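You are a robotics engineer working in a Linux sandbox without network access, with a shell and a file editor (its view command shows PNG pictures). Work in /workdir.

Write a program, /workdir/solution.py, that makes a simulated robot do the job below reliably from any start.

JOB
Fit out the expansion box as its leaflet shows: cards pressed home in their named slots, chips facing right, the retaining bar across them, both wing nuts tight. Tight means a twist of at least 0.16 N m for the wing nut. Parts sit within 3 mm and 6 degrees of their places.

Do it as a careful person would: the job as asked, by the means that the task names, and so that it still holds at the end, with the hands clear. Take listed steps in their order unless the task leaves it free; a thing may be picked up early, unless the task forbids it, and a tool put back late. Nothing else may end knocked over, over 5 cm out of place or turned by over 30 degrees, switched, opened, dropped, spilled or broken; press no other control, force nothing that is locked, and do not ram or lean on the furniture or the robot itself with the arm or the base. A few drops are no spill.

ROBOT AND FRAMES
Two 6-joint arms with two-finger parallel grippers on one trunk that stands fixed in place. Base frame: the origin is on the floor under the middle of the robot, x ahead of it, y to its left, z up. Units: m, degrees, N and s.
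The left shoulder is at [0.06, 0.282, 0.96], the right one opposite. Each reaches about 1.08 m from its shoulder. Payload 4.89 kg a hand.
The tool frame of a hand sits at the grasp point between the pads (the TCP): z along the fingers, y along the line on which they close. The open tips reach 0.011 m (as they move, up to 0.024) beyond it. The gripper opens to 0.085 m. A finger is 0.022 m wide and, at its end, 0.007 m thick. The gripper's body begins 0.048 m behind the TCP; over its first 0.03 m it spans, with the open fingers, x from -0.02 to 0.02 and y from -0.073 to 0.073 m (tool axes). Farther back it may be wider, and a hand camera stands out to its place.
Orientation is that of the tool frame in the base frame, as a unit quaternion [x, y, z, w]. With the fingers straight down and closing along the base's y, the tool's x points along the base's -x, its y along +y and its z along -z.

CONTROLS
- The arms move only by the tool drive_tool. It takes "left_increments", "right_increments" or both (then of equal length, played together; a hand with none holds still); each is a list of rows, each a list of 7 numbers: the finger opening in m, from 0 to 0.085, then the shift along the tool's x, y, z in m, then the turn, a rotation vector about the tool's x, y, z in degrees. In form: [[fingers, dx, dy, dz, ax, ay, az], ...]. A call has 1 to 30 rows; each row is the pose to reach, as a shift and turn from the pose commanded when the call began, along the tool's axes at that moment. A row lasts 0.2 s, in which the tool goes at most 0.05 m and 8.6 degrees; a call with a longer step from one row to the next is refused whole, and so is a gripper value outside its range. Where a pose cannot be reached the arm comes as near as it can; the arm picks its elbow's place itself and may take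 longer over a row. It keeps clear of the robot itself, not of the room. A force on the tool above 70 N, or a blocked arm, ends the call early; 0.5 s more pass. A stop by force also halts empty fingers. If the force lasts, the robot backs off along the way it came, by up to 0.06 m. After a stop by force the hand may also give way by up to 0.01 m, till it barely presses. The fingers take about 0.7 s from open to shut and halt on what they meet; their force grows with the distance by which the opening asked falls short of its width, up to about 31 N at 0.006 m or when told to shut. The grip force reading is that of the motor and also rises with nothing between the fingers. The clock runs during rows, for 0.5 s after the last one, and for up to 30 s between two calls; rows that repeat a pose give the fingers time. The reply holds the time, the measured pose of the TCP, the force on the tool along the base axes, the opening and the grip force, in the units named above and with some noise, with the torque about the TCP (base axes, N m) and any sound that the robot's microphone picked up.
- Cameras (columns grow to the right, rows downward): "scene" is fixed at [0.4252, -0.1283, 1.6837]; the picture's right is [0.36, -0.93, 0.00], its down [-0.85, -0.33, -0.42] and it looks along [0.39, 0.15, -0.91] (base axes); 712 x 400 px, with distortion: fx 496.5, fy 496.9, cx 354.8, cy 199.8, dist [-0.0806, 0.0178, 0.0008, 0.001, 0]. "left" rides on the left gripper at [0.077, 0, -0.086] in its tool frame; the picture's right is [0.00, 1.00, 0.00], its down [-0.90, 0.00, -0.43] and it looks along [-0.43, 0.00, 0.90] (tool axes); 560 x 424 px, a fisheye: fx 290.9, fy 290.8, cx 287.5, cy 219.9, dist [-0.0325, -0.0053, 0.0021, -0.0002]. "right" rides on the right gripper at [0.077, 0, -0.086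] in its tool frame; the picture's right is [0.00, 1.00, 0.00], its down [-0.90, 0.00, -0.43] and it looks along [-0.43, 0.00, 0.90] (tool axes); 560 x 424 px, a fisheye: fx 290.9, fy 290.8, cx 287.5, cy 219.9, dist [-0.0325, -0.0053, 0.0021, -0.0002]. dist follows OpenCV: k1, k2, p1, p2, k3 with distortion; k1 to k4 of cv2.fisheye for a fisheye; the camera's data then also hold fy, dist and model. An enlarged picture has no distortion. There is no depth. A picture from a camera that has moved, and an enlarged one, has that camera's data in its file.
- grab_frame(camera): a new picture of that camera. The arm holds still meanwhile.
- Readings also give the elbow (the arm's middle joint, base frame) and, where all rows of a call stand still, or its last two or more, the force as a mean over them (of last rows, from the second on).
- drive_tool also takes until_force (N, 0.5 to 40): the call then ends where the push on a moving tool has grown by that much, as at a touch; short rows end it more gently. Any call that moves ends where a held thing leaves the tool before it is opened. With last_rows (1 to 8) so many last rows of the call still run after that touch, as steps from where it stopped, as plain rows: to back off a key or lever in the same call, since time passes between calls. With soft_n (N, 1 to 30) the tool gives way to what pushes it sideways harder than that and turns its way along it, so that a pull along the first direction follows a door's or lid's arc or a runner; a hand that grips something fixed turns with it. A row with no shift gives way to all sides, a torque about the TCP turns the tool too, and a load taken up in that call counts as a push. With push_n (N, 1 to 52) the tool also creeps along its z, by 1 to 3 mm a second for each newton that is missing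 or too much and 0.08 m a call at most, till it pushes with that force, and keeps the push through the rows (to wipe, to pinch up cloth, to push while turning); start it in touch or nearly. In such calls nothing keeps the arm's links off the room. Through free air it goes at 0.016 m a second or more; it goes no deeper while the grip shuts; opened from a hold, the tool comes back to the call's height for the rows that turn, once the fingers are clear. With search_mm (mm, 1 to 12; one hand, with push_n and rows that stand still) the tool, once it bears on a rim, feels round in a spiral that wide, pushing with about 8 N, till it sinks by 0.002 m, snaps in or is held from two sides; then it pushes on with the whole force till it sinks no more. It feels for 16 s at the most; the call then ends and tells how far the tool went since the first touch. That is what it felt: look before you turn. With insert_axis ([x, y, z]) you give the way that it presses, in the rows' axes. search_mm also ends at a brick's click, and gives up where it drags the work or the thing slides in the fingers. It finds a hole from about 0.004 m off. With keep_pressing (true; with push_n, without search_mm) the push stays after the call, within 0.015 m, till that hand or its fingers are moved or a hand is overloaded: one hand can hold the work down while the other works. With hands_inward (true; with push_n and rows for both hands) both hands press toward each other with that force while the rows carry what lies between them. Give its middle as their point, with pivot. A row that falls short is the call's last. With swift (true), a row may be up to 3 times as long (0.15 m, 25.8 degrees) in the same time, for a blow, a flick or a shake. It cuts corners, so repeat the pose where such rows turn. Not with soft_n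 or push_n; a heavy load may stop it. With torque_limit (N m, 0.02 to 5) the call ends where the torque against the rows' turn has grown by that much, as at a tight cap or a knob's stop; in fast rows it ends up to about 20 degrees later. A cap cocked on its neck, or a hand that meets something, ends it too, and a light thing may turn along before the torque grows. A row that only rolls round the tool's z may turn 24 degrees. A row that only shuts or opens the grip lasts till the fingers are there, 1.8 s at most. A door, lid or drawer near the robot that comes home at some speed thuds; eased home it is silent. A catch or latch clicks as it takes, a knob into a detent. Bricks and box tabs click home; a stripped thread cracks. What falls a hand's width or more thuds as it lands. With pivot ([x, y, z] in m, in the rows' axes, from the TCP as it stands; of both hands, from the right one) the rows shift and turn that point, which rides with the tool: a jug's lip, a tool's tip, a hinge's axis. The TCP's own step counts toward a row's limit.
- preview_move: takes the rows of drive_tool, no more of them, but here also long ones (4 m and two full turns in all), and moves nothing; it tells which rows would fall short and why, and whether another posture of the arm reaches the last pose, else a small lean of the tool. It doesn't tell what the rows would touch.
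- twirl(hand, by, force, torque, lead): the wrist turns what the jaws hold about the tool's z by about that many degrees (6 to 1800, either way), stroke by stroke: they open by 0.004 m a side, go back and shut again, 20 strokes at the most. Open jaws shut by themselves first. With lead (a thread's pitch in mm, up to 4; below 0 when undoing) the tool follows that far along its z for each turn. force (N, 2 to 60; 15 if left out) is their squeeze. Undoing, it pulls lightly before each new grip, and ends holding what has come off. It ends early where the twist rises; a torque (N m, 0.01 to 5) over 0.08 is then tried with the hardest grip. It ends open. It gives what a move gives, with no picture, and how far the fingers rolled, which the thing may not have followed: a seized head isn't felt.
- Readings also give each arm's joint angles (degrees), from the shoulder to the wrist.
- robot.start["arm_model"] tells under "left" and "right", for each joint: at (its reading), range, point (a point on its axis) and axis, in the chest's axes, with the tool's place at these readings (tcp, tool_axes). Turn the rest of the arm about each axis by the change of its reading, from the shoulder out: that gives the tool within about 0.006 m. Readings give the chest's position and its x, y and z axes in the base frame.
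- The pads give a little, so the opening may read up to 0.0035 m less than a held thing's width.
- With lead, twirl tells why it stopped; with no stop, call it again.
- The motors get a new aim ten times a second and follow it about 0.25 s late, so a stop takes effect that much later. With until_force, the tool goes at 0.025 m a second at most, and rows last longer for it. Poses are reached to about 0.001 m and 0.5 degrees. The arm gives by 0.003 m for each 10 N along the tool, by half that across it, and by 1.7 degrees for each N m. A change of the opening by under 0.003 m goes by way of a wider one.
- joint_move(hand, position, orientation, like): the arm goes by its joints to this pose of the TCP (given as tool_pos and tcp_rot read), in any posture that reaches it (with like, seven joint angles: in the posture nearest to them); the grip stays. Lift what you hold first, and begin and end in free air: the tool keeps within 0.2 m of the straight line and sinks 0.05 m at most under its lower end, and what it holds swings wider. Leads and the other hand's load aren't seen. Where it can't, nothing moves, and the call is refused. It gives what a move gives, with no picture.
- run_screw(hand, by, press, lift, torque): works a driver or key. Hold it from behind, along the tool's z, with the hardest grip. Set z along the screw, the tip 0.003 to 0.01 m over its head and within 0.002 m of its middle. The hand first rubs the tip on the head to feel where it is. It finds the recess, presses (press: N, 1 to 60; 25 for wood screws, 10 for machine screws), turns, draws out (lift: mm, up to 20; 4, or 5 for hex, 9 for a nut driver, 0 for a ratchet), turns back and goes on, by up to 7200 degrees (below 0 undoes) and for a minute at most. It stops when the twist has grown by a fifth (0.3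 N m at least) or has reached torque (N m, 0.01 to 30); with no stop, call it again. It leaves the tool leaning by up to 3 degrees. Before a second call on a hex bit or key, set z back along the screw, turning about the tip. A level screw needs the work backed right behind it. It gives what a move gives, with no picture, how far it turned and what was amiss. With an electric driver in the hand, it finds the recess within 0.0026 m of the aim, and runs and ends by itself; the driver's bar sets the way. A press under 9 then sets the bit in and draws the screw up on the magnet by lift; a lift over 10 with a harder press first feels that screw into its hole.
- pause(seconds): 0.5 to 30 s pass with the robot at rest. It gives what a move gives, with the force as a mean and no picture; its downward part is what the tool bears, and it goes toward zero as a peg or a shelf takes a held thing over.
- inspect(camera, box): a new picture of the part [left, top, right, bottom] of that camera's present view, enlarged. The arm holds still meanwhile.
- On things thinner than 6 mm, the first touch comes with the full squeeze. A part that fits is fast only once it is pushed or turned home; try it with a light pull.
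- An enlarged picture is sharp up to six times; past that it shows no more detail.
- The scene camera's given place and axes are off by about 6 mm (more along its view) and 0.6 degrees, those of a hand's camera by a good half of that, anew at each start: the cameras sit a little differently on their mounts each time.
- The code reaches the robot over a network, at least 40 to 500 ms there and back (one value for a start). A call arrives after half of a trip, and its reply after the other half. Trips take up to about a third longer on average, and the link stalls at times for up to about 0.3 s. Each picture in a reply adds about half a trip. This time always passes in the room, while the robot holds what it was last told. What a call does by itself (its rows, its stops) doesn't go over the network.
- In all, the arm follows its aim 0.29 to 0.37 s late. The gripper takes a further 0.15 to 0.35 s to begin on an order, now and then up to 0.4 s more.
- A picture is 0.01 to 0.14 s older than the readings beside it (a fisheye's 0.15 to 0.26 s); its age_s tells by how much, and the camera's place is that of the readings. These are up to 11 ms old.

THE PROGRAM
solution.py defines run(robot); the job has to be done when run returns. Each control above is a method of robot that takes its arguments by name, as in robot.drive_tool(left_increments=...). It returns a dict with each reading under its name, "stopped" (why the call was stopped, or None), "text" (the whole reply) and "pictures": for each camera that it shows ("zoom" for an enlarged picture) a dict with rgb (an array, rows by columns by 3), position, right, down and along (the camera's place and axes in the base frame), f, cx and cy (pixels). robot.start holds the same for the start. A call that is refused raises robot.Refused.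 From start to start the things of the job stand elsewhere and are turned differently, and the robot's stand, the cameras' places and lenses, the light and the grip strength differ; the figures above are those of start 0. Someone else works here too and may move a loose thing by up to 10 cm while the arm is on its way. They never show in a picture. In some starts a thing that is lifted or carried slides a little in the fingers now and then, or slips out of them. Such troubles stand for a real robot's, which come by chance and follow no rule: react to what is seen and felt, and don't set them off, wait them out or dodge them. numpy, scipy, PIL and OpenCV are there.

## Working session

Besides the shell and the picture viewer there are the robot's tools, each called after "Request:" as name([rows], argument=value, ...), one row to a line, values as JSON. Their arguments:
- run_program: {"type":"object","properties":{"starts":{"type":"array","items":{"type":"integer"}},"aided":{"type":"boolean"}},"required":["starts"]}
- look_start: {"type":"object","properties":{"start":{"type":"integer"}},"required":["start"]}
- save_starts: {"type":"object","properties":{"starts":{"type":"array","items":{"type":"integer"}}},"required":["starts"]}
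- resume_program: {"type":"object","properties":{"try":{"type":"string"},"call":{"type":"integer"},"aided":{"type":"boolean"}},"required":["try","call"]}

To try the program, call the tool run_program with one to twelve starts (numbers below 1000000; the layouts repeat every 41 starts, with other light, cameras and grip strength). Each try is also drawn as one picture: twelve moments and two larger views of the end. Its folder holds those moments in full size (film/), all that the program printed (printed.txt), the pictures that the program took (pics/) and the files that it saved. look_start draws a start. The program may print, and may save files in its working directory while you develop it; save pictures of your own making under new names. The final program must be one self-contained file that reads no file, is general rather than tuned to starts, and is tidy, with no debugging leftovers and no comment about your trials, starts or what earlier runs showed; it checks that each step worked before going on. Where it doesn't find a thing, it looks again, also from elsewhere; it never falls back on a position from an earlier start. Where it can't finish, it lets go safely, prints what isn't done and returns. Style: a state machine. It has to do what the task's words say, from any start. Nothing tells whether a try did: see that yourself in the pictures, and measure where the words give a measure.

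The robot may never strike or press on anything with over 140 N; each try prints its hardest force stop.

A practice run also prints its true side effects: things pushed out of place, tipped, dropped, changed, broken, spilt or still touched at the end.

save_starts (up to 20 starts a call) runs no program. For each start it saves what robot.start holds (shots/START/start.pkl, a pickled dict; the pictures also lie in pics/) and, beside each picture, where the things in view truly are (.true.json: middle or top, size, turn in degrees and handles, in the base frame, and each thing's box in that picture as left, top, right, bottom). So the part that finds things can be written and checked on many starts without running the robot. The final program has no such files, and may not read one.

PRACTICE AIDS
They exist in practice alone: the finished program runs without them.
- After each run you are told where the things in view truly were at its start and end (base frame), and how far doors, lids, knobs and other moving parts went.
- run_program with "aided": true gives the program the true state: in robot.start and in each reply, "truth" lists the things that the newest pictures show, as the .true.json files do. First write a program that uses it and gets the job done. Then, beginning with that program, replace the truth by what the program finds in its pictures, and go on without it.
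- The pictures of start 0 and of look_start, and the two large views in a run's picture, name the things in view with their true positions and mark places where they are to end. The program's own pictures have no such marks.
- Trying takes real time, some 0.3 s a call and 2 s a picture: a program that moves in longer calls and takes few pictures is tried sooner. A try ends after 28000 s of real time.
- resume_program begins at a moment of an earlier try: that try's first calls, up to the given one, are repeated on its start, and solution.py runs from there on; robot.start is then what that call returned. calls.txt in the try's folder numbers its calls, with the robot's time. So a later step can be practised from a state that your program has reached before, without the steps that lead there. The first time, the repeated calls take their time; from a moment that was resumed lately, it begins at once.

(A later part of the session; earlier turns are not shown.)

```bash
cd /workdir/dev && cat src/f_find.py src/f_loose.py src/g_moves.py
```

```text
# --------------------------------------------------------------------------------- finding things

def places_at(points, yaws, rest=np.eye(4)):
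    """A pose, turned by each of the yaws and set at each of the points."""
    places = np.tile([level((0, 0, 0), yaw) @ rest for yaw in yaws], (len(points), 1, 1, 1))
    places[:, :, :3, 3] += np.reshape(points, (-1, 1, 3))
    return places.reshape(-1, 4, 4)


def seeds(view, colour, height, spacing, blockers=()):
    """Points at a height, spaced on a grid, where the view shows a colour."""
    rows, columns = np.nonzero(likeness(view.tints, colour, 0.6) > 0.55)
    points = view.at_height(np.c_[columns, rows], height)
    points = points[norm(points - view.eye, axis=1) < 0.9]
    points = points[np.unique(np.round(points[:, :2] / spacing) @ (1, 10000), return_index=True)[1]]
    return points[view.shows(points, blockers)] if len(points) else points


def hunt(view, model, places, spread, count=3):
    """Of many poses, the few that fit best and lie apart, each refined. Returns (misfit, pose), best first."""
    tolerance = 1.5 * spread[0]
    if len(model.spots):
        places = places[np.argsort(misfit(view, (), model.spots, places, tolerance))[:6000]]
    costs = misfit(view, model.edges[::len(model.edges) // 110 + 1], model.spots, places, tolerance)
    found = []
    while len(found) < count and len(places):
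        near = norm(places[:, :3, 3] - places[costs.argmin(), :3, 3], axis=1) < 0.02
        best, fits = narrow_down([(view, model.edges)], model.spots, places[near], spread, tolerance)
        found.append((fits[0], best[0]))
        places, costs = places[~near], costs[~near]
    return sorted(found, key=lambda option: option[0])


def hunt_box(view):
    points = seeds(view, GREEN, TABLE_HEIGHT + MAIN_BOARD, 0.006)
    places = places_at(points, range(0, 360, 5), pose((0.018, 0, -MAIN_BOARD)))
    return hunt(view, BOX, places, (0.004, 0.004, 0.004, 0, 0, 3))


def hunt_card(view, card, table, blockers):
    points = seeds(view, card.spots[0, 1], table + CARD_IN_HOLDER, 0.004, blockers)
    return hunt(view, card, places_at(points, range(0, 180, 6), pose((0.0045, 0, 0))), (0.003, 0.003, 0.001, 0, 0, 3))


def hunt_bar(view, bar, table, blockers):
    flanks = patch(WOOD, np.linspace(-0.12, 0.12, 9), (-0.02, 0.02), -BAR_THICKNESS)
    points = seeds(view, STEEL, table + BAR_ON_REST, 0.007, blockers)
    return hunt(view, replace(bar, spots=np.concatenate([bar.spots, flanks])), places_at(points, range(0, 180, 3)),
                (0.004, 0.004, 0.001, 0, 0, 1.5), 2)


def hunt_specks(view, table, blockers):
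    """Small steel things on the wood. Returns (misfit, pose) like the other hunts, but with no turn."""
    steel = np.uint8(likeness(view.tints, STEEL, 0.6) > 0.45)
    count, labels, _, middles = cv2.connectedComponentsWithStats(cv2.dilate(steel, np.ones((5, 5))))
    areas = np.bincount(labels[steel > 0], minlength=count)
    found = []
    for point, area in zip(view.at_height(middles[1:], table + HUB_HEIGHT), areas[1:]):
        area = area * (norm(point - view.eye) / view.lens["f"]) ** 2
        if 1e-5 < area < 5e-4 and norm(point - view.eye) < 0.8 and view.shows(point[None], blockers)[0]:
            wood = view.match(point + [0.026 * direction(yaw) for yaw in range(0, 360, 15)], WOOD, ())
            found.append((1 - wood.sum() / 24 * min(area / 6e-5, 1), pose(point - UP * HUB_HEIGHT)))
    return sorted(found, key=lambda option: option[0])[:4]


def hunt_nut(view, nut, point):
    grid = [point + (x, y, 0) for x, y in itertools.product(np.linspace(-0.018, 0.018, 19), repeat=2)]
    return hunt(view, nut, places_at(grid, range(0, 180, 10)), (0.0012, 0.0012, 0, 0, 0, 5), 1)


def triangulate(views):
    """Points in space for the corners that the first view shares with the others."""
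    greys = [cv2.cvtColor(view.lens["rgb"], cv2.COLOR_RGB2GRAY) for view in views]
    tracks = [cv2.goodFeaturesToTrack(greys[0], 2000, 0.005, 4)[:, 0]]
    rough = views[0].eye + 0.45 * views[0].rays(tracks[0])
    for view, grey in zip(views[1:], greys[1:]):
        tracks.append(cv2.calcOpticalFlowPyrLK(greys[0], grey, tracks[0], np.float32(view.pixels(rough)),
                                               winSize=(13, 13), maxLevel=2, flags=cv2.OPTFLOW_USE_INITIAL_FLOW)[0])
    rays = [view.rays(track) for view, track in zip(views, tracks)]
    across = [np.eye(3) - ray[:, :, None] * ray[:, None] for ray in rays]
    points = (inv(sum(across) + 1e-9 * np.eye(3)) @ sum(a @ view.eye for a, view in zip(across, views))[..., None])[..., 0]
    misses = np.max([norm(view.pixels(points) - track, axis=1) for view, track in zip(views, tracks)], axis=0)
    return points[(misses < 0.7) & views[0].shows(points)]


def find_leaflet(views, box):
    """The leaflet's pose (origin under its middle, z up, y away from the robot), its half width, and
    its top edge (how far back, how high); None if the views show no board that stands up."""
    points = triangulate(views) - box[:3, 3]
    points = points[(norm(points[:, :2], axis=1) < 0.48) & (points[:, 2] > 0.04) & (points[:, 2] < 0.5)]
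    if len(points) < 40:
        return None
    trios = points[np.random.default_rng(0).integers(len(points), size=(3, 1000))]
    normals = np.cross(trios[1] - trios[0], trios[2] - trios[0])
    normals /= norm(normals, axis=1, keepdims=True) + 1e-12
    near = (np.abs(((points[:, None] - trios[0]) * normals).sum(2)) < 0.008) & (np.abs(normals[:, 2]) < 0.7) \
        & (norm(normals, axis=1) > 0.5)
    board = points[near[:, near.sum(0).argmax()]]
    if len(board) < 40 or np.ptp(board[:, 2]) < 0.1:
        return None
    normal = np.linalg.svd(board - board.mean(0), full_matrices=False)[2][2]
    frame = level((0, 0, 0), heading(normal * np.sign(normal @ direction(heading(box[:3, 3])))) - 90)
    x, y, z = put(inv(frame), board).T
    slope, foot = np.polyfit(z, y, 1)
    left, right = np.sort(x)[[1, -2]]
    top = np.sort(z)[-2] + 0.012
    return pose(box[:3, 3]) @ frame @ pose(((left + right) / 2, foot, 0)), (right - left) / 2 + 0.015, slope * top, top


def find_back_edge(views, leaflet, blockers):
    """The middle of the table's back edge, as a pose with y away from the robot; None if it is not seen."""
    xs, ys = np.arange(-0.6, 0.6, 0.01), np.arange(0.02, 0.2, 0.002)
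    grid, marks = put(leaflet, patch(WOOD, xs, ys, 0)[:, 0]), []
    for view in views:
        warmth = view.tints[view.index(view.pixels(grid))] @ (1, 0, -1)
        for x, row in zip(xs, np.where(view.shows(grid, blockers), warmth, np.nan).reshape(len(xs), -1)):
            fall = np.nan_to_num(np.convolve(row, np.repeat((-1, 1), 8) / 8, "valid"))
            marks += [(x, ys[fall.argmax() + 8])] * int(fall.max() > 0.08)
    if len(marks) < 30:
        return None
    x, y = np.transpose(marks)
    slope, offset = max(itertools.product(np.linspace(-0.1, 0.1, 41), ys),
                        key=lambda line: np.exp(-((y - line[0] * x - line[1]) / 0.004) ** 2).sum())
    return leaflet @ level((0, offset, 0), np.degrees(slope))


def white_balance(views, box):
    """Gains that turn the cream of the box's ledge white."""
    ledge = put(box, patch(STEEL, (-0.108, -0.1, 0.1, 0.108), (-0.074, -0.068), RIM)[:, 0])
    cream = np.median(np.vstack([view.colours(view.pixels(ledge)[None])[0][view.shows(ledge)] for view in views]), 0)
    return np.float32(cream.mean() / cream)


def chip_side(views, place, blockers):
    """Above 0 where the chips of a card face its +x, below 0 where they face away: they make a face busy."""
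    votes = 0.0
    for view in views:
        eye = put(inv(place), view.eye) + 0.04 * UP
        face = put(place, [(np.sign(eye[0]) * 0.001, y, z) for y in np.linspace(-0.042, 0.042, 40)
                           for z in np.linspace(-0.06, -0.022, 20)])
        pixels, seen = view.pixels(face), view.shows(face, [(place, CARD_SOLIDS), *blockers])
        levels = np.where(seen, np.log(view.colours(pixels[None])[0].sum(1) + 10), np.nan).reshape(40, 20)
        steps = np.abs(np.r_[np.diff(levels, axis=0).ravel(), np.diff(levels, axis=1).ravel()])
        if abs(eye[0]) > 0.18 * norm(eye) and np.isfinite(steps).sum() > 300:
            edgy = max((view.edge_gaps.min(0)[view.index(pixels[seen])] < 1.5).mean(), 0.1)
            votes += np.sign(eye[0]) * (np.log(np.nanpercentile(steps, 75) / 0.11) + np.log(edgy / 0.23))
    return votes


# ------------------------------------------------------------------------- finding what has fallen

class Clue:
    """What a view says about where a part of some colour may be, given the things that are known.
    Of those, look-alikes may show that colour themselves."""

    def __init__(self, view, colour, things, lookalikes):
        self.view = view
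        rows, columns = np.mgrid[2:view.size[1]:4, 2:view.size[0]:4]
        rays = view.rays(np.c_[columns.ravel(), rows.ravel()])
        self.depth, lookalike = (
            cv2.resize(np.min([entry(put(inv(frame), view.eye), rays @ frame[:3, :3], solids)
                               for frame, solids in group], axis=0).reshape(rows.shape),
                       tuple(view.size), interpolation=cv2.INTER_NEAREST)
            for group in ([*view.hands, *things, *lookalikes], lookalikes))
        if colour == STEEL:
            sure = np.zeros(self.depth.shape, bool)
            likely = (likeness(view.tints, STEEL, 0.6) > 0.45) & (view.image.mean(2) > 0.55 * np.median(view.image))
        else:
            hue = np.divide(colour, norm(colour))
            strength = view.tints @ hue * (view.tints @ hue > 0.79 * norm(view.tints, axis=2))
            sure, likely = (cv2.morphologyEx(np.uint8(cv2.medianBlur(np.float32(strength), 5) > least), cv2.MORPH_CLOSE, np.ones((15, 15))) > 0
                            for least in (1.0 * norm(colour), max(0.4 * norm(colour), 1.75 * hue @ WOOD)))
        self.support = np.float32(np.where(sure | likely & (lookalike > self.depth), 1, np.where(likely, 0.1, -0.6)))

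    def blobs(self, area):
        """Where the colour shows on at least a tenth of an area: points on what is behind, the nearest in size first."""
        mask = cv2.morphologyEx(np.uint8((self.support == 1) & (self.depth > 0.17) & (self.depth < 0.8)),
                                cv2.MORPH_OPEN, np.ones((3, 3)))
        count, labels = cv2.connectedComponents(cv2.dilate(mask, np.ones((15, 15))))
        found = []
        for label in range(1, count):
            rows, columns = np.nonzero((labels == label) & (mask > 0))
            depth = np.percentile(self.depth[rows, columns], 20)
            share = len(rows) * (depth / self.view.lens["f"]) ** 2 / area
            if 0.1 < share < 3:
                ray = self.view.rays(np.array([[columns.mean(), rows.mean()]]))[0]
                found.append((abs(np.log(share / 0.7)), self.view.eye + depth * ray))
        return [point for _, point in sorted(found, key=lambda option: option[0])]

    def backing(self, points):
        """Up to 1 where points (in the camera's frame) show the colour, 0 where hidden, else below 0."""
        pixels = project(self.view.lens, points)
        index = self.view.index(pixels)
        return self.support[index] * (self.view.inside(pixels) & (norm(points, axis=-1) < self.depth[index] + 0.003))

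    def cover(self, grains, places):
        """For each of many poses, the solid angle that it accounts for, less that which speaks against it."""
        local = (inv(self.view.camera) @ places).astype(np.float32)
        points = np.float32(grains[:, 0]) @ local[:, :3, :3].transpose(0, 2, 1) + local[:, None, :3, 3]
        middles = points.mean(1, keepdims=True)
        sights = np.abs(middles @ local[:, :3, :3])[:, 0] / norm(middles, axis=2) ** 3
        return (self.backing(points) * (sights @ grains[:, 1].T)).sum(1)


def hunt_loose(clues, shape, point, reach):
    """Poses near a point, turned any way, that account for what the clues show; the best first."""
    generator = np.random.default_rng(0)
    size, back = shape.radius, pose(-shape.middle)
    points = point + generator.uniform(-reach, reach, (60000, 3))
    points = points[np.argsort(-sum(clue.backing(put(inv(clue.view.camera), points)) for clue in clues))[:1500]]
    places = np.tile(np.eye(4), (24000, 1, 1))
    places[:, :3, :3] = Rotation.random(len(places), random_state=0).as_matrix()
    places[:, :3, 3] = np.resize(points, (len(places), 3))
    edges = shape.loose.edges[::len(shape.loose.edges) // 110 + 1]

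    def worth(places, tolerance=None):
        total = sum(clue.cover(shape.grains, places @ back) * norm(point - clue.view.eye) ** 2 for clue in clues) / shape.area
        return total - sum(misfit(clue.view, edges, (), places @ back, tolerance) for clue in clues if tolerance)

    def apart(places, worths, count):
        marks, kept = 0.7 * size * places[:, :3, :3] + places[:, :3, 3:], []
        for k in np.argsort(-worths)[:2000]:
            if len(kept) < count and (np.abs(marks[kept] - marks[k]).max((1, 2)) > 0.12 * size).all():
                kept.append(k)
        return places[kept]

    places = apart(places, worth(places), 300)
    for step, (count, brood) in enumerate(((200, 16), (100, 20), (50, 30), (12, 40), (30, 40), (20, 50), (10, 70), (5, 90))):
        if step == 4:
            places = np.concatenate([places @ pose(turn=turn) for turn in 180 * np.vstack([np.zeros(3), np.eye(3)])])
        turn = (20, 14, 9, 6, 8, 5, 3, 1.5)[step]
        spread = np.repeat((np.radians(turn) * min(size, 0.04), turn), 3)
        young = np.concatenate([places, scatter(places, spread, brood * len(places), generator)])
        worths = worth(young, 0.003 if step >= 4 else None).reshape(-1, len(places))
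        places = apart(young[worths.argmax(0) * len(places) + np.arange(len(places))], worths.max(0), count)
    return places @ back


def locate_loose(clues, shape, point, blockers, table):
    """The best fit of a part that lies anyhow near a point: how far the views bear it out, and its pose."""
    views = [clue.view for clue in clues]

    def rated(guess):
        place, share = locate(views, shape.loose, guess, (0.003, 0.003, 0.003, *[0.2 / shape.radius + 1] * 3), blockers)
        points = put(place, shape.points)
        cover = np.mean([clue.cover(shape.grains, place[None])[0] * norm(point - clue.view.eye) ** 2 for clue in clues])
        if cover < 0.06 * shape.area or points[:, 2].min() < table - 0.004:
            return 0.0, place
        return share + (0.03 * np.clip(chip_side(views, place, blockers), -2, 2) if shape is CARD else 0), place

    options = [rated(guess) for guess in hunt_loose(clues, shape, point, shape.radius + 0.02)]
    best = max(options, key=lambda option: option[0])[1]
    options += [rated(best @ level((0, 0, 0), yaw)) for yaw in (0, 180)]
    share, place = max(options, key=lambda option: option[0])
    if shape is BAR and tilt(place) > 90:
        place = place @ pose((0, 0, -BAR_THICKNESS), (180, 0, 0))
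    return share, place


# -------------------------------------------------------------------------------- getting about

LEAST_SLACK = 0.008


class Workplace:
    """What stands where, and how the arms get about in it."""

    def __init__(self, robot):
        self.arms = [Arm(robot, name) for name in SIDES]
        self.arms[0].partner, self.arms[1].partner = self.arms[::-1]
        self.arm = self.arms[0]         # the one at work; the other is parked
        self.parts = parts_in_order()
        self.box = None
        self.wall = None                # origin on the table's back edge, x to the right along it
        self.backdrop = []              # pose and solids of the leaflet and the wall
        self.stands = []                # pose and solids of the card holder and the bar's rest

    @property
    def table(self):
        return TABLE_HEIGHT if self.box is None else self.box[2, 3]

    def standing(self, but=None):
        """Pose and solids of the box, the stands and the parts that lie somewhere."""
        things = [] if self.box is None else [(self.box, BOX_SOLIDS), *self.stands]
        for part in self.parts:
            place = self.box @ part.seat if part.seated else part.pose
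            if place is not None and part is not but and all(arm.load is not part for arm in self.arms):
                things.append((place, part.shape.solids))
        return things

    def obstacles(self, but=None):
        return np.vstack([put(place, shell(solids)) for place, solids in [*self.standing(but), (self.box, TUB_SOLIDS)]])

    def room(self, arm, tool, opening, cargo=NO_POINTS):
        """How far hand, cargo (points in the tool's frame), wrist and forearm are from the leaflet and the wall."""
        bodies = (put(tool, np.vstack([hand_points(opening), cargo])), 0), (arm.posture(tool).links, LINK_RADIUS)
        return min((distance(put(inv(frame), points), solids, 0.05 + radius) - radius
                    for frame, solids in self.backdrop for points, radius in bodies), default=np.inf)

    def raised(self, arm, tool, opening, cargo=NO_POINTS):
        """The pose, lifted until wrist, hand and cargo pass over everything low."""
        top = max([place[2, 3] + (solids * place[2, :3]).max(1).sum(1).max() for place, solids in self.standing()],
                  default=self.table + 0.3)
        top += 0.012 + 0.01 * bool(len(cargo)) + 0.03 * any(part.lost is not None for part in self.parts)
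        lowest = min(put(tool, np.vstack([hand_points(opening), cargo]))[:, 2].min(),
                     arm.posture(tool).links[:, 2].min() - LINK_RADIUS)
        return shifted(tool, UP * max(0, top - lowest))

    def within_reach(self, arm, tool, slack=0.03, room=0.035, cargo=NO_POINTS):
        """The pose, moved from or toward the shoulder until the arm can take it, clear of the backdrop."""
        step = 0.008 * direction(heading(tool[:3, 3] - arm.shoulder))
        for _ in range(70):
            if not arm.posture(tool).folded:
                break
            tool = shifted(tool, step)
        for _ in range(70):
            if arm.posture(tool).slack >= slack and self.room(arm, tool, arm.opening, cargo) >= room \
                    or arm.posture(shifted(tool, -step)).folded:
                break
            tool = shifted(tool, -step)
        return tool

    def travel(self, arm, goal, opening=None):
        """Up, across and down to a pose; the wrist turns the way that keeps it within its range."""
        cargo = arm.cargo()
        wide = max(arm.width, opening or 0)
        start, end = self.raised(arm, arm.aim, wide, cargo), self.raised(arm, goal, wide, cargo)
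        before, after = arm.posture(start), arm.posture(end)
        yaw = (after.swing - after.roll) - (before.swing - before.roll)
        unwound = turned(end, end[:3, 3], -yaw * UP)
        way = []
        for share in np.linspace(0, 1, int(max(norm(end[:3, 3] - start[:3, 3]) / 0.035, abs(yaw) / 7.5)) + 2):
            tool = between(start, unwound, share)
            tool = self.raised(arm, turned(tool, tool[:3, 3], share * yaw * UP), wide, cargo)
            way.append(self.within_reach(arm, tool, cargo=cargo))
        start, end = (self.within_reach(arm, tool, LEAST_SLACK / 2, 0) for tool in (start, end))
        if opening is not None:
            if norm(start - arm.aim) > 0.005:
                arm.move(start, rest=0)
            arm.opening = opening
        arm.move(start, *way, end, goal)

    def park(self, arm):
        """Out of the other arm's way, with the camera on the box."""
        middle = np.array([1.0, 0, 0]) if self.box is None else self.box[:3, 3]
        points = [arm.shoulder + 0.44 * direction(swing * arm.side) + 0.16 * UP for swing in range(0, 121, 15)]
        point = next(point for point in points if norm((point - middle)[:2]) > 0.42
                     and arm.side * (heading(point) - heading(middle)) > 25)
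        place = tool_pose(point, heading(middle - point), 25)
        if norm(place - arm.aim) > 0.03:
            self.travel(arm, place, None if arm.load else WIDE_OPEN)

    def use(self, arm):
        if arm is not self.arm:
            self.park(self.arm)
            self.arm = arm
        return arm

    def nearest_arm(self, point):
        return min(self.arms, key=lambda arm: norm(point - arm.shoulder) - 0.12 * (arm is self.arm))

    def look_at(self, arm, point, away, turn=0.0, lean=0, aside=0.0):
        """Aims a hand's camera at a point from so far away, as nearly as reach and room allow."""
        yaw = heading(point - arm.shoulder) + turn
        for lean in range(lean, lean - 45, -4):
            back = np.radians(lean + 18)
            eye = point + away * (np.cos(back) * UP - np.sin(back) * direction(yaw)) + aside * direction(yaw + 90)
            tool = tool_pose(eye, yaw, lean) @ pose(-CAMERA_MOUNT[:3, 3])
            if not arm.posture(tool).folded and (eye - arm.shoulder) @ direction(yaw) > 0.25:
                break
        self.travel(arm, self.within_reach(arm, self.raised(arm, tool, WIDE_OPEN, arm.cargo())),
                    None if arm.load else WIDE_OPEN)
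```

```bash
cd /workdir/dev && cat src/h_looks.py src/i_plans.py
```

```text
# -------------------------------------------------------------------------------------- looking

CALIBRATION_VIEWS = ((0.26, 0, 0), (0.25, 70, 0), (0.27, 45, 25), (0.27, -45, 25), (0.25, -70, 0), (0.2, 0, -12))
BOX_RIM = corners([block(0.115, (-0.08, 0.063), RIM * np.ones(2))])


class Lookout(Workplace):
    """Finds and measures things with the hands' cameras."""

    def blockers(self, but=None):
        """Whatever may hide something from a camera, apart from the hands. The box comes first."""
        loads = [(arm.tool @ arm.held, arm.load.shape.solids) for arm in self.arms if arm.load and arm.load is not but]
        return [*self.standing(but), *self.backdrop, *loads]

    def box_near(self, point):
        """The box's pose, if a look at a point shows it."""
        arm = self.use(self.nearest_arm(point))
        self.look_at(arm, point, 0.5, lean=10)
        return next((place for cost, place in hunt_box(arm.whole_view()) if cost < 0.48), None)

    def leaflet_views(self, arm, away):
        """Three pictures side by side of what is behind the box, the middle one first."""
        point = self.box[:3, 3] + 0.12 * UP + 0.1 * direction(heading(self.box[:3, 3]))
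        views = []
        for aside in (-0.06, 0, 0.06):
            self.look_at(arm, point, away, lean=30, aside=aside)
            views.append(arm.whole_view())
        return [views[1], views[0], views[2]]

    def fence_off(self, views):
        """Measures the leaflet and the wall, which is taken to begin at the table's back edge."""
        found = find_leaflet(views, self.box)
        if found is None:
            raise Trouble("the leaflet is not to be seen")
        leaflet, half, back, top = found
        board = (leaflet @ pose(turn=(-np.degrees(np.arctan2(back, top)), 0, 0)),
                 [block(half + 0.006, (-0.008, 0.03), (0, np.hypot(back, top) + 0.006))])
        self.wall = find_back_edge(views, leaflet, [board])
        if self.wall is None:
            self.wall = leaflet @ pose((0, back + 0.035, 0))
        self.backdrop = [board, (self.wall, [block(2, (0, 2), 1)])]

    def calibrate(self, arm):
        """Takes an arm into use; the first time, measures its camera's seat and colours on the box."""
        self.use(arm)
        if not arm.calibrated:
            views = []
            for away, turn, lean in CALIBRATION_VIEWS:
                self.look_at(arm, put(self.box, UP * RIM), away, turn, lean)
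                views.append(arm.view(put(self.box, BOX_RIM)))
            self.box = calibrate_camera(views, self.box, self.blockers()[1:])
            arm.balance, arm.calibrated = arm.balance * white_balance(views, self.box), True
        return arm

    def measure_box(self, arm):
        """Measures the box anew. Returns whether it still stands where it stood."""
        before = self.box
        for away in (None, 0.25, 0.4):
            if away:
                self.look_at(arm, put(self.box, UP * RIM), away)
            guesses = [place for _, place in hunt_box(arm.whole_view())[:1]] if away else [self.box]
            for guess in guesses:
                guess = level((*guess[:2, 3], self.table), heading(guess[:3, 0]))
                place, share = locate([arm.view(put(guess, BOX_RIM))], BOX, guess, (0.006, 0.006, 0.0003, 0, 0, 2),
                                      self.blockers()[1:])
                if share > BOX.trust:
                    self.box = place
                    return not away and norm((place - before)[:3, 3]) < 0.005
        raise Trouble("the box is not to be seen")

    def measure(self, arm, part, guess, spread, more_views=()):
        """The part's pose, if the camera shows it near a guess."""
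        model = part.model if tilt(guess) < 15 else part.shape.loose
        view = arm.view(put(guess, part.shape.points), max(0.01, *spread[:3]))
        for views, trust in [([*more_views, view], 0.85)] * len(more_views) + [([view], 1)]:
            place, share = locate(views, model, guess, spread, self.blockers(part))
            if share > trust * model.trust:
                return place

    def side_views(self, points):
        """The parked hand's view of points near the box, set right by the box in the same picture."""
        if norm((points.mean(0) - self.box[:3, 3])) > 0.25:
            return []
        view = self.arm.partner.view(np.vstack([put(self.box, BOX_RIM), points]))
        place, share = locate([view], BOX, self.box, (0.012, 0.012, 0.012, 0.4, 0.4, 0.4), self.blockers()[1:])
        view.tool = self.box @ inv(place) @ view.tool
        return [view] if share > BOX.trust else []

    def measure_held(self, arm, more_views=None):
        """Measures how the part sits in the fingers, and returns by how much that has changed.
        A card shows its tilt only to the other hand's camera."""
        part, before = arm.load, arm.cargo()
        arm.come_to_rest()
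        if more_views is None:
            more_views = self.side_views(put(arm.tool, before)) if part.shape is not NUT else []
        guess = arm.tool @ arm.held
        play = part.shape.play if tilt(guess) < 15 else (0.006, 0.006, 0.006, 6, 6, 6)
        for wider in (1, 2.5):
            seen = self.measure(arm, part, guess, np.multiply(play, wider), more_views)
            if seen is not None:
                arm.held = inv(arm.tool) @ seen
                return np.abs(arm.cargo() - before).max()
        arm.slipped = True
        raise Trouble(f"the {part.name} is not to be seen in the {arm.name} hand")

    def search_points(self, part):
        """Where to look for a part: where it went missing or its like were seen, then along the table."""
        near = [part.lost] + [p.origin[:3, 3] for p in self.parts[::-1] if p.shape is part.shape and p.origin is not None]
        along = self.wall[:3, 0] * (1 if part.shape is CARD else -1)
        points = [point for point in near if point is not None][:1]
        points += [self.box[:3, 3] + step * along for step in (0.27, 0, -0.27, 0.42, -0.42)]
        return [np.r_[point[:2], self.table + 0.02] for point in points]

    def seen_in_box(self, arm, part, height):
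        """The pose of a card or the bar, if it is in its place or within a height over it."""
        self.look_at(arm, put(self.box, part.seat[:3, 3]), 0.2)
        self.measure_box(arm)
        guess = shifted(self.box @ part.seat, UP * height / 2)
        if part.shape is BAR:
            return self.measure(arm, part, guess, (height / 4, height / 4, height, 200 * height, 300 * height, 1))
        views = [arm.view(put(guess, corners(CARD_SOLIDS)), 0.02), self.face_view(arm, guess, 0.1)]
        spread = (0.002, 0.001 + height / 6, 0.002 + height / 2, 250 * height, 1 + 60 * height, 1)
        return self.read_card(arm, part, guess, spread, views)

    def search(self, part):
        """Looks for a part from one place after another; any likely sight of it gets a closer look."""
        seat = put(self.box, part.seat[:3, 3])
        if part.lost is not None and part.shape is not NUT and norm((part.lost - seat)[:2]) < 0.03:
            place = self.seen_in_box(self.calibrate(self.nearest_arm(seat)), part, part.shape.entry + 0.004)
            if place is not None:
                return place
        for point in self.search_points(part):
            arm = self.calibrate(self.nearest_arm(point))
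            self.look_at(arm, point, 0.35)
            view = arm.view([point], 0.2)
            for sightings in (self.laid_out, self.fallen)[::1 if part.lost is None else -1]:
                for examine, guess in sightings(view, part):
                    if self.is_free(part, guess):
                        place = examine(self.calibrate(self.nearest_arm(guess[:3, 3])), part, guess)
                        if place is not None and self.is_free(part, place):
                            return place

    def is_free(self, part, place):
        """Whether a place is over the table and not that of another such part."""
        x, y, _ = put(inv(self.wall), place[:3, 3])
        return abs(x) < 0.62 and -0.5 < y < 0 and all(
            norm((other.pose - place)[:3, 3]) > 0.012 for other in self.parts
            if other is not part and other.model is part.model and other.pose is not None)

    def laid_out(self, view, part):
        """Sightings of a part that stands as it is laid out: each a way to examine it and a guess of its pose."""
        screens = [(self.box, [block(0.115, (-0.08, 0.063), (0, STUD_TOP + 0.02))]), *self.backdrop]
        if part.shape is NUT:
            options, examine = hunt_specks(view, self.table, screens), self.examine_nut
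        elif part.shape is BAR:
            options, examine = hunt_bar(view, part.model, self.table, screens), self.examine_bar
        else:
            options, examine = hunt_card(view, part.model, self.table, screens)[:2], self.examine_card
        return [(examine, guess) for cost, guess in options if cost < 0.55]

    def fallen(self, view, part):
        """Sightings of a part that may lie anyhow."""
        points = self.clue(view, part).blobs(part.shape.area)[:5]
        if part.lost is not None:
            points.sort(key=lambda point: norm((point - part.lost)[:2]))
        return [(self.examine_fallen, pose(point)) for point in points[:3]]

    def clue(self, view, part):
        things = [*self.standing(part), (self.box, TUB_SOLIDS), (self.box, [block(2, 2, (-0.1, 0))])]
        lookalikes = [(self.box, BOX_SOLIDS), *self.backdrop] + [(self.box, TUB_SOLIDS)] * (part.colour == GREEN)
        if part.colour == STEEL:
            lookalikes += [(place, solids) for place, solids in things if solids is BAR_SOLIDS or solids is NUT_SOLIDS]
        return Clue(view, part.colour, things, lookalikes)

    def examine_fallen(self, arm, part, guess):
        point, views = guess[:3, 3], []
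        for stations in (((0, 0), (0, 0.09), (0, -0.09)), ((-30, 0.04), (20, -0.04))):
            for lean, aside in stations:
                self.look_at(arm, point, 0.24, lean=lean, aside=aside)
                views.append(arm.view([point], part.shape.radius + 0.025))
            share, place = locate_loose([self.clue(view, part) for view in views], part.shape, point,
                                        self.blockers(part), self.table)
            if share > part.shape.loose.trust:
                return place
            if share < 0.35:
                break

    def face_view(self, arm, place, aside):
        """A view of an upright card from so far off its plane, on the arm's side of it if above 0."""
        toward = place[:3, 0] @ direction(heading(arm.shoulder - place[:3, 3]))
        self.look_at(arm, put(place, (np.copysign(1, toward) * aside - 0.06 * toward, 0, 0)), 0.2)
        return arm.view(put(place, corners(CARD_SOLIDS)), 0.02)

    def examine_card(self, arm, card, guess):
        view = self.face_view(arm, guess, 0.08)
        options = [place for _, place in hunt_card(view, card.model, self.table, self.backdrop)]
        guess = next((place for place in options if norm((place - guess)[:3, 3]) < 0.04), guess)
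        return self.read_card(arm, card, guess, (0.005, 0.006, 0.002, 3, 3, 4), [view])

    def read_card(self, arm, card, guess, spread, views):
        """The pose of an upright card, chips toward +x, or None. Adds views until it is clear where the chips are."""
        blockers = self.blockers(card)
        for aside in (None, -0.08, 0.14, -0.14):
            if aside:
                views.append(self.face_view(arm, guess, aside))
            place, share = locate(views, card.model, guess, spread, blockers)
            if share < card.model.trust:
                return None
            side = chip_side(views, place, blockers)
            if abs(side) > 0.5:
                return place @ level((0, 0, 0), 0 if side > 0 else 180)

    def examine_bar(self, arm, bar, guess):
        self.look_at(arm, guess[:3, 3], 0.25)
        return self.measure(arm, bar, guess, (0.012, 0.006, 0.002, 1, 2, 3))

    def examine_nut(self, arm, nut, guess):
        self.look_at(arm, guess[:3, 3], 0.22)
        view = arm.view([guess[:3, 3]], 0.035)
        for _, place in hunt_nut(view, nut.model, guess[:3, 3]):
            place, share = locate([view], nut.model, place, (0.002, 0.002, 0.0005, 0, 0, 6))
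            if share > nut.model.trust:
                return place


# ------------------------------------------------------------------------------ choosing grasps

APPROACH = 0.05         # the last stretch to a part, which the fingers go along their own axis
STRADDLE = 0.015        # opening with which the pads clear a nut's hub and push its wings
AROUND = 0.044          # opening with which they pass round the wings
STROKE = 104.0          # how far the wrist turns to each side of its middle


def backed(tool, way):
    return tool @ pose((0, 0, -way))


def hand_gap(first, second):
    """How far apart two hands keep on one part while the second comes and the first goes."""
    if not 45 < tilt(inv(first.tool) @ second.tool) < 155:
        return -1.0
    hand = np.vstack([hand_points(first.width), hand_points(first.opening)])
    other, gap = [*hand_solids(second.width), *hand_solids(second.opening)], 0.018
    for going, coming in ((0, 0), (0, 0.025), (0.025, 0)):
        if gap > 0:
            gap = distance(put(inv(backed(second.tool, coming)) @ backed(first.tool, going), hand), other, gap)
    return gap


def clearance(tool, links, opening, points):
    """The least distance from the hand, the wrist and the forearm to any of the points, up to 0.01."""
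    local = put(inv(tool), points)
    near = (np.abs(local[:, 1]) < 0.085) & (np.abs(local[:, 0] - 0.024) < 0.086) & (local[:, 2] < 0.035)
    links = links[links[:, 2] < points[:, 2].max(initial=0) + LINK_RADIUS + 0.01]
    return min([distance(local[near], hand_solids(opening), 0.01)]
               + [norm(points - link, axis=1).min() - LINK_RADIUS for link in links])


class Planner(Lookout):
    """Weighs the ways to take a part up, to pass it from hand to hand and to set it in."""

    def ease(self, arm, tools, opening, low):
        """Up to 1.4: how well an arm stands at all these poses, clear of low points; -inf if it cannot."""
        postures = [arm.posture(tool) for tool in tools]
        slack, roll = min(p.slack for p in postures), max(abs(p.roll) for p in postures)
        if slack < LEAST_SLACK or roll > ROLL_RANGE or any(p.folded or p.locked for p in postures):
            return -np.inf
        room = gap = np.inf
        for tool, p in zip(tools, postures):
            lowest = min(put(tool, hand_points(opening))[:, 2].min() + 0.002, p.links[:, 2].min() - LINK_RADIUS - 0.02)
            room = min(room, self.room(arm, tool, opening))
            gap = min(gap, lowest - self.table, clearance(tool, p.links, opening, low))
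            if room < 0.003 or gap < 0.0005:
                return -np.inf
        return (min(slack / 0.04, 1) * 0.6 + min(room / 0.05, 1) * 0.4 + min(gap / 0.004, 1) * 0.4
                - max(0.012 - room, 0) * 80 - roll / 1000)

    def best_seat(self, arm, part, grasp, low):
        """The ease and the pose of the best way to set in a part that is held so."""
        shape, held, best = part.shape, inv(grasp.tool), (-np.inf, None)
        for yaw in shape.turns if grasp.firm else ():
            seat = self.box @ part.seat @ level((0, 0, 0), yaw)
            tools = [seat @ level(UP * shape.release, turn) @ grasp.tool for turn in shape.sweep]
            if best[0] < 1.3 and np.ptp([arm.posture(tool).roll for tool in tools]) < 180:
                above = self.raised(arm, tools[0], grasp.width, put(held, shape.points))
                best = max(best, (self.ease(arm, [*tools, above], grasp.width + 0.006, low), seat),
                           key=lambda option: option[0])
        return best

    def choose_grasp(self, part):
        """The arm and grasp that serve best at both ends; else the best for taking the part up."""
        low, best = self.obstacles(but=part), (-np.inf, None, None)
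        around = np.vstack([low, put(part.pose, shell(part.shape.solids))])
        for grasp, arm in itertools.product(part.shape.grasps, self.arms):
            tool = part.pose @ grasp.tool
            lean = 180 - tilt(tool)
            cost = part.cost(grasp) + lean / 40 + 0.15 * (arm is not self.arm)
            if lean > 65 or 1.4 - cost - 3 * (not grasp.firm) <= best[0]:
                continue
            start = backed(tool, APPROACH)
            ease = self.ease(arm, [tool, backed(tool, 0.02), shifted(tool, UP * part.shape.lift)], grasp.opening, low)
            if ease - cost > best[0]:
                ease = min(ease, self.ease(arm, [start, shifted(start, UP * 0.03)], grasp.opening, around))
            if ease - cost > best[0]:
                score = max(min(ease, self.best_seat(arm, part, grasp, low)[0]), ease - 3) - cost
                best = max(best, (score, arm, grasp), key=lambda option: option[0])
        if best[1] is None:
            raise Trouble(f"no hand can grasp the {part.name}")
        return best[1:]

    def choose_meeting(self, giver):
        """Where to hold a part out, and the grasp with which the other hand is to take it: one with which
        that hand can set it in, or else one that leaves room for such a grasp by the giver."""
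        part, low, first = giver.load, self.obstacles(), giver.hold()

        @cache
        def final(arm, grasp):
            return self.best_seat(arm, part, grasp, low)[0] > -np.inf

        gaps = {grasp: hand_gap(first, grasp) for grasp in part.shape.grasps}
        options = sorted((grasp for grasp in gaps if gaps[grasp] > 0.004), key=lambda grasp: (
            part.cost(grasp) - gaps[grasp] / 0.012 + abs(tilt(inv(first.tool) @ grasp.tool) - 90) / 90))
        at_once = (grasp for grasp in options if final(giver.partner, grasp))
        and_back = (grasp for grasp in options if any(
            final(giver, last) and hand_gap(grasp, last) > 0.004 for last in part.shape.grasps))
        for grasp in itertools.chain(at_once, and_back):
            place = self.meeting_place(giver, first, grasp, low)
            if place is not None:
                return place, grasp
        raise Trouble(f"the hands cannot pass the {part.name}")

    def meeting_place(self, giver, first, second, low):
        """The best pose for a part between both hands: low, over the box, each hand from its own side."""
        taker, shape = giver.partner, giver.load.shape
        up, left = -first.tool[:3, 2] - second.tool[:3, 2], giver.side * (second.tool - first.tool)[:3, 2]
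        frame = pose(shape.middle)
        frame[:3, :3] = np.transpose([axis / norm(axis) for axis in (np.cross(left, up), left, up)])
        best = (-np.inf, None)
        for share, lean, turn, roll in itertools.product((0, 0.3, 0.6, 1), (0, 25, 50), (0, 25, -25), (0, 25, -25)):
            cost = share + (lean + abs(turn) + abs(roll)) / 150
            if 1.4 - cost <= best[0]:
                continue
            point = self.box[:3, 3] + share * ((0.55, 0, self.table) - self.box[:3, 3])
            place = level(point, heading(point) + turn) @ pose(turn=(roll, -lean, 0)) @ inv(frame)
            for arm, grasp in ((giver, first), (taker, second)):
                place = self.raised(arm, place @ grasp.tool, grasp.opening, put(inv(grasp.tool), shape.points))
                place = place @ inv(grasp.tool)
            place = shifted(place, UP * 0.02)
            tools = place @ first.tool, place @ second.tool
            links = giver.posture(tools[0]).links, taker.posture(tools[1]).links
            if norm(links[0][:, None] - links[1], axis=2).min() > 2 * LINK_RADIUS + 0.04:
                ease = min(self.ease(arm, [tool, backed(tool, 2 * APPROACH)], WIDE_OPEN, low)
                           for arm, tool in zip((giver, taker), tools))
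                best = max(best, (ease - cost, place), key=lambda option: option[0])
        return best[1]

    def spinners(self, arm, point):
        """(ease, arm, pose) of ways to set the tool on a stud, leaning only if reach asks for it."""
        options = []
        for lean in (0, 3, 6, 9):
            tool = tool_pose(point + UP * 0.015 * np.radians(lean), heading(point - arm.shoulder), lean,
                             tip_depth(STRADDLE))
            for turn in (0, 45, -45):
                middle = tool @ level((0, 0, 0), turn - arm.posture(tool).roll)
                tools = [shifted(middle, UP * 0.02) @ level((0, 0, 0), roll)
                         for roll in np.linspace(-STROKE, STROKE, 7)]
                ease = self.ease(arm, tools, AROUND, NO_POINTS)
                if ease > -np.inf:
                    options.append((ease - lean / 30 + 0.15 * (arm is self.arm), arm, middle))
        return options
```

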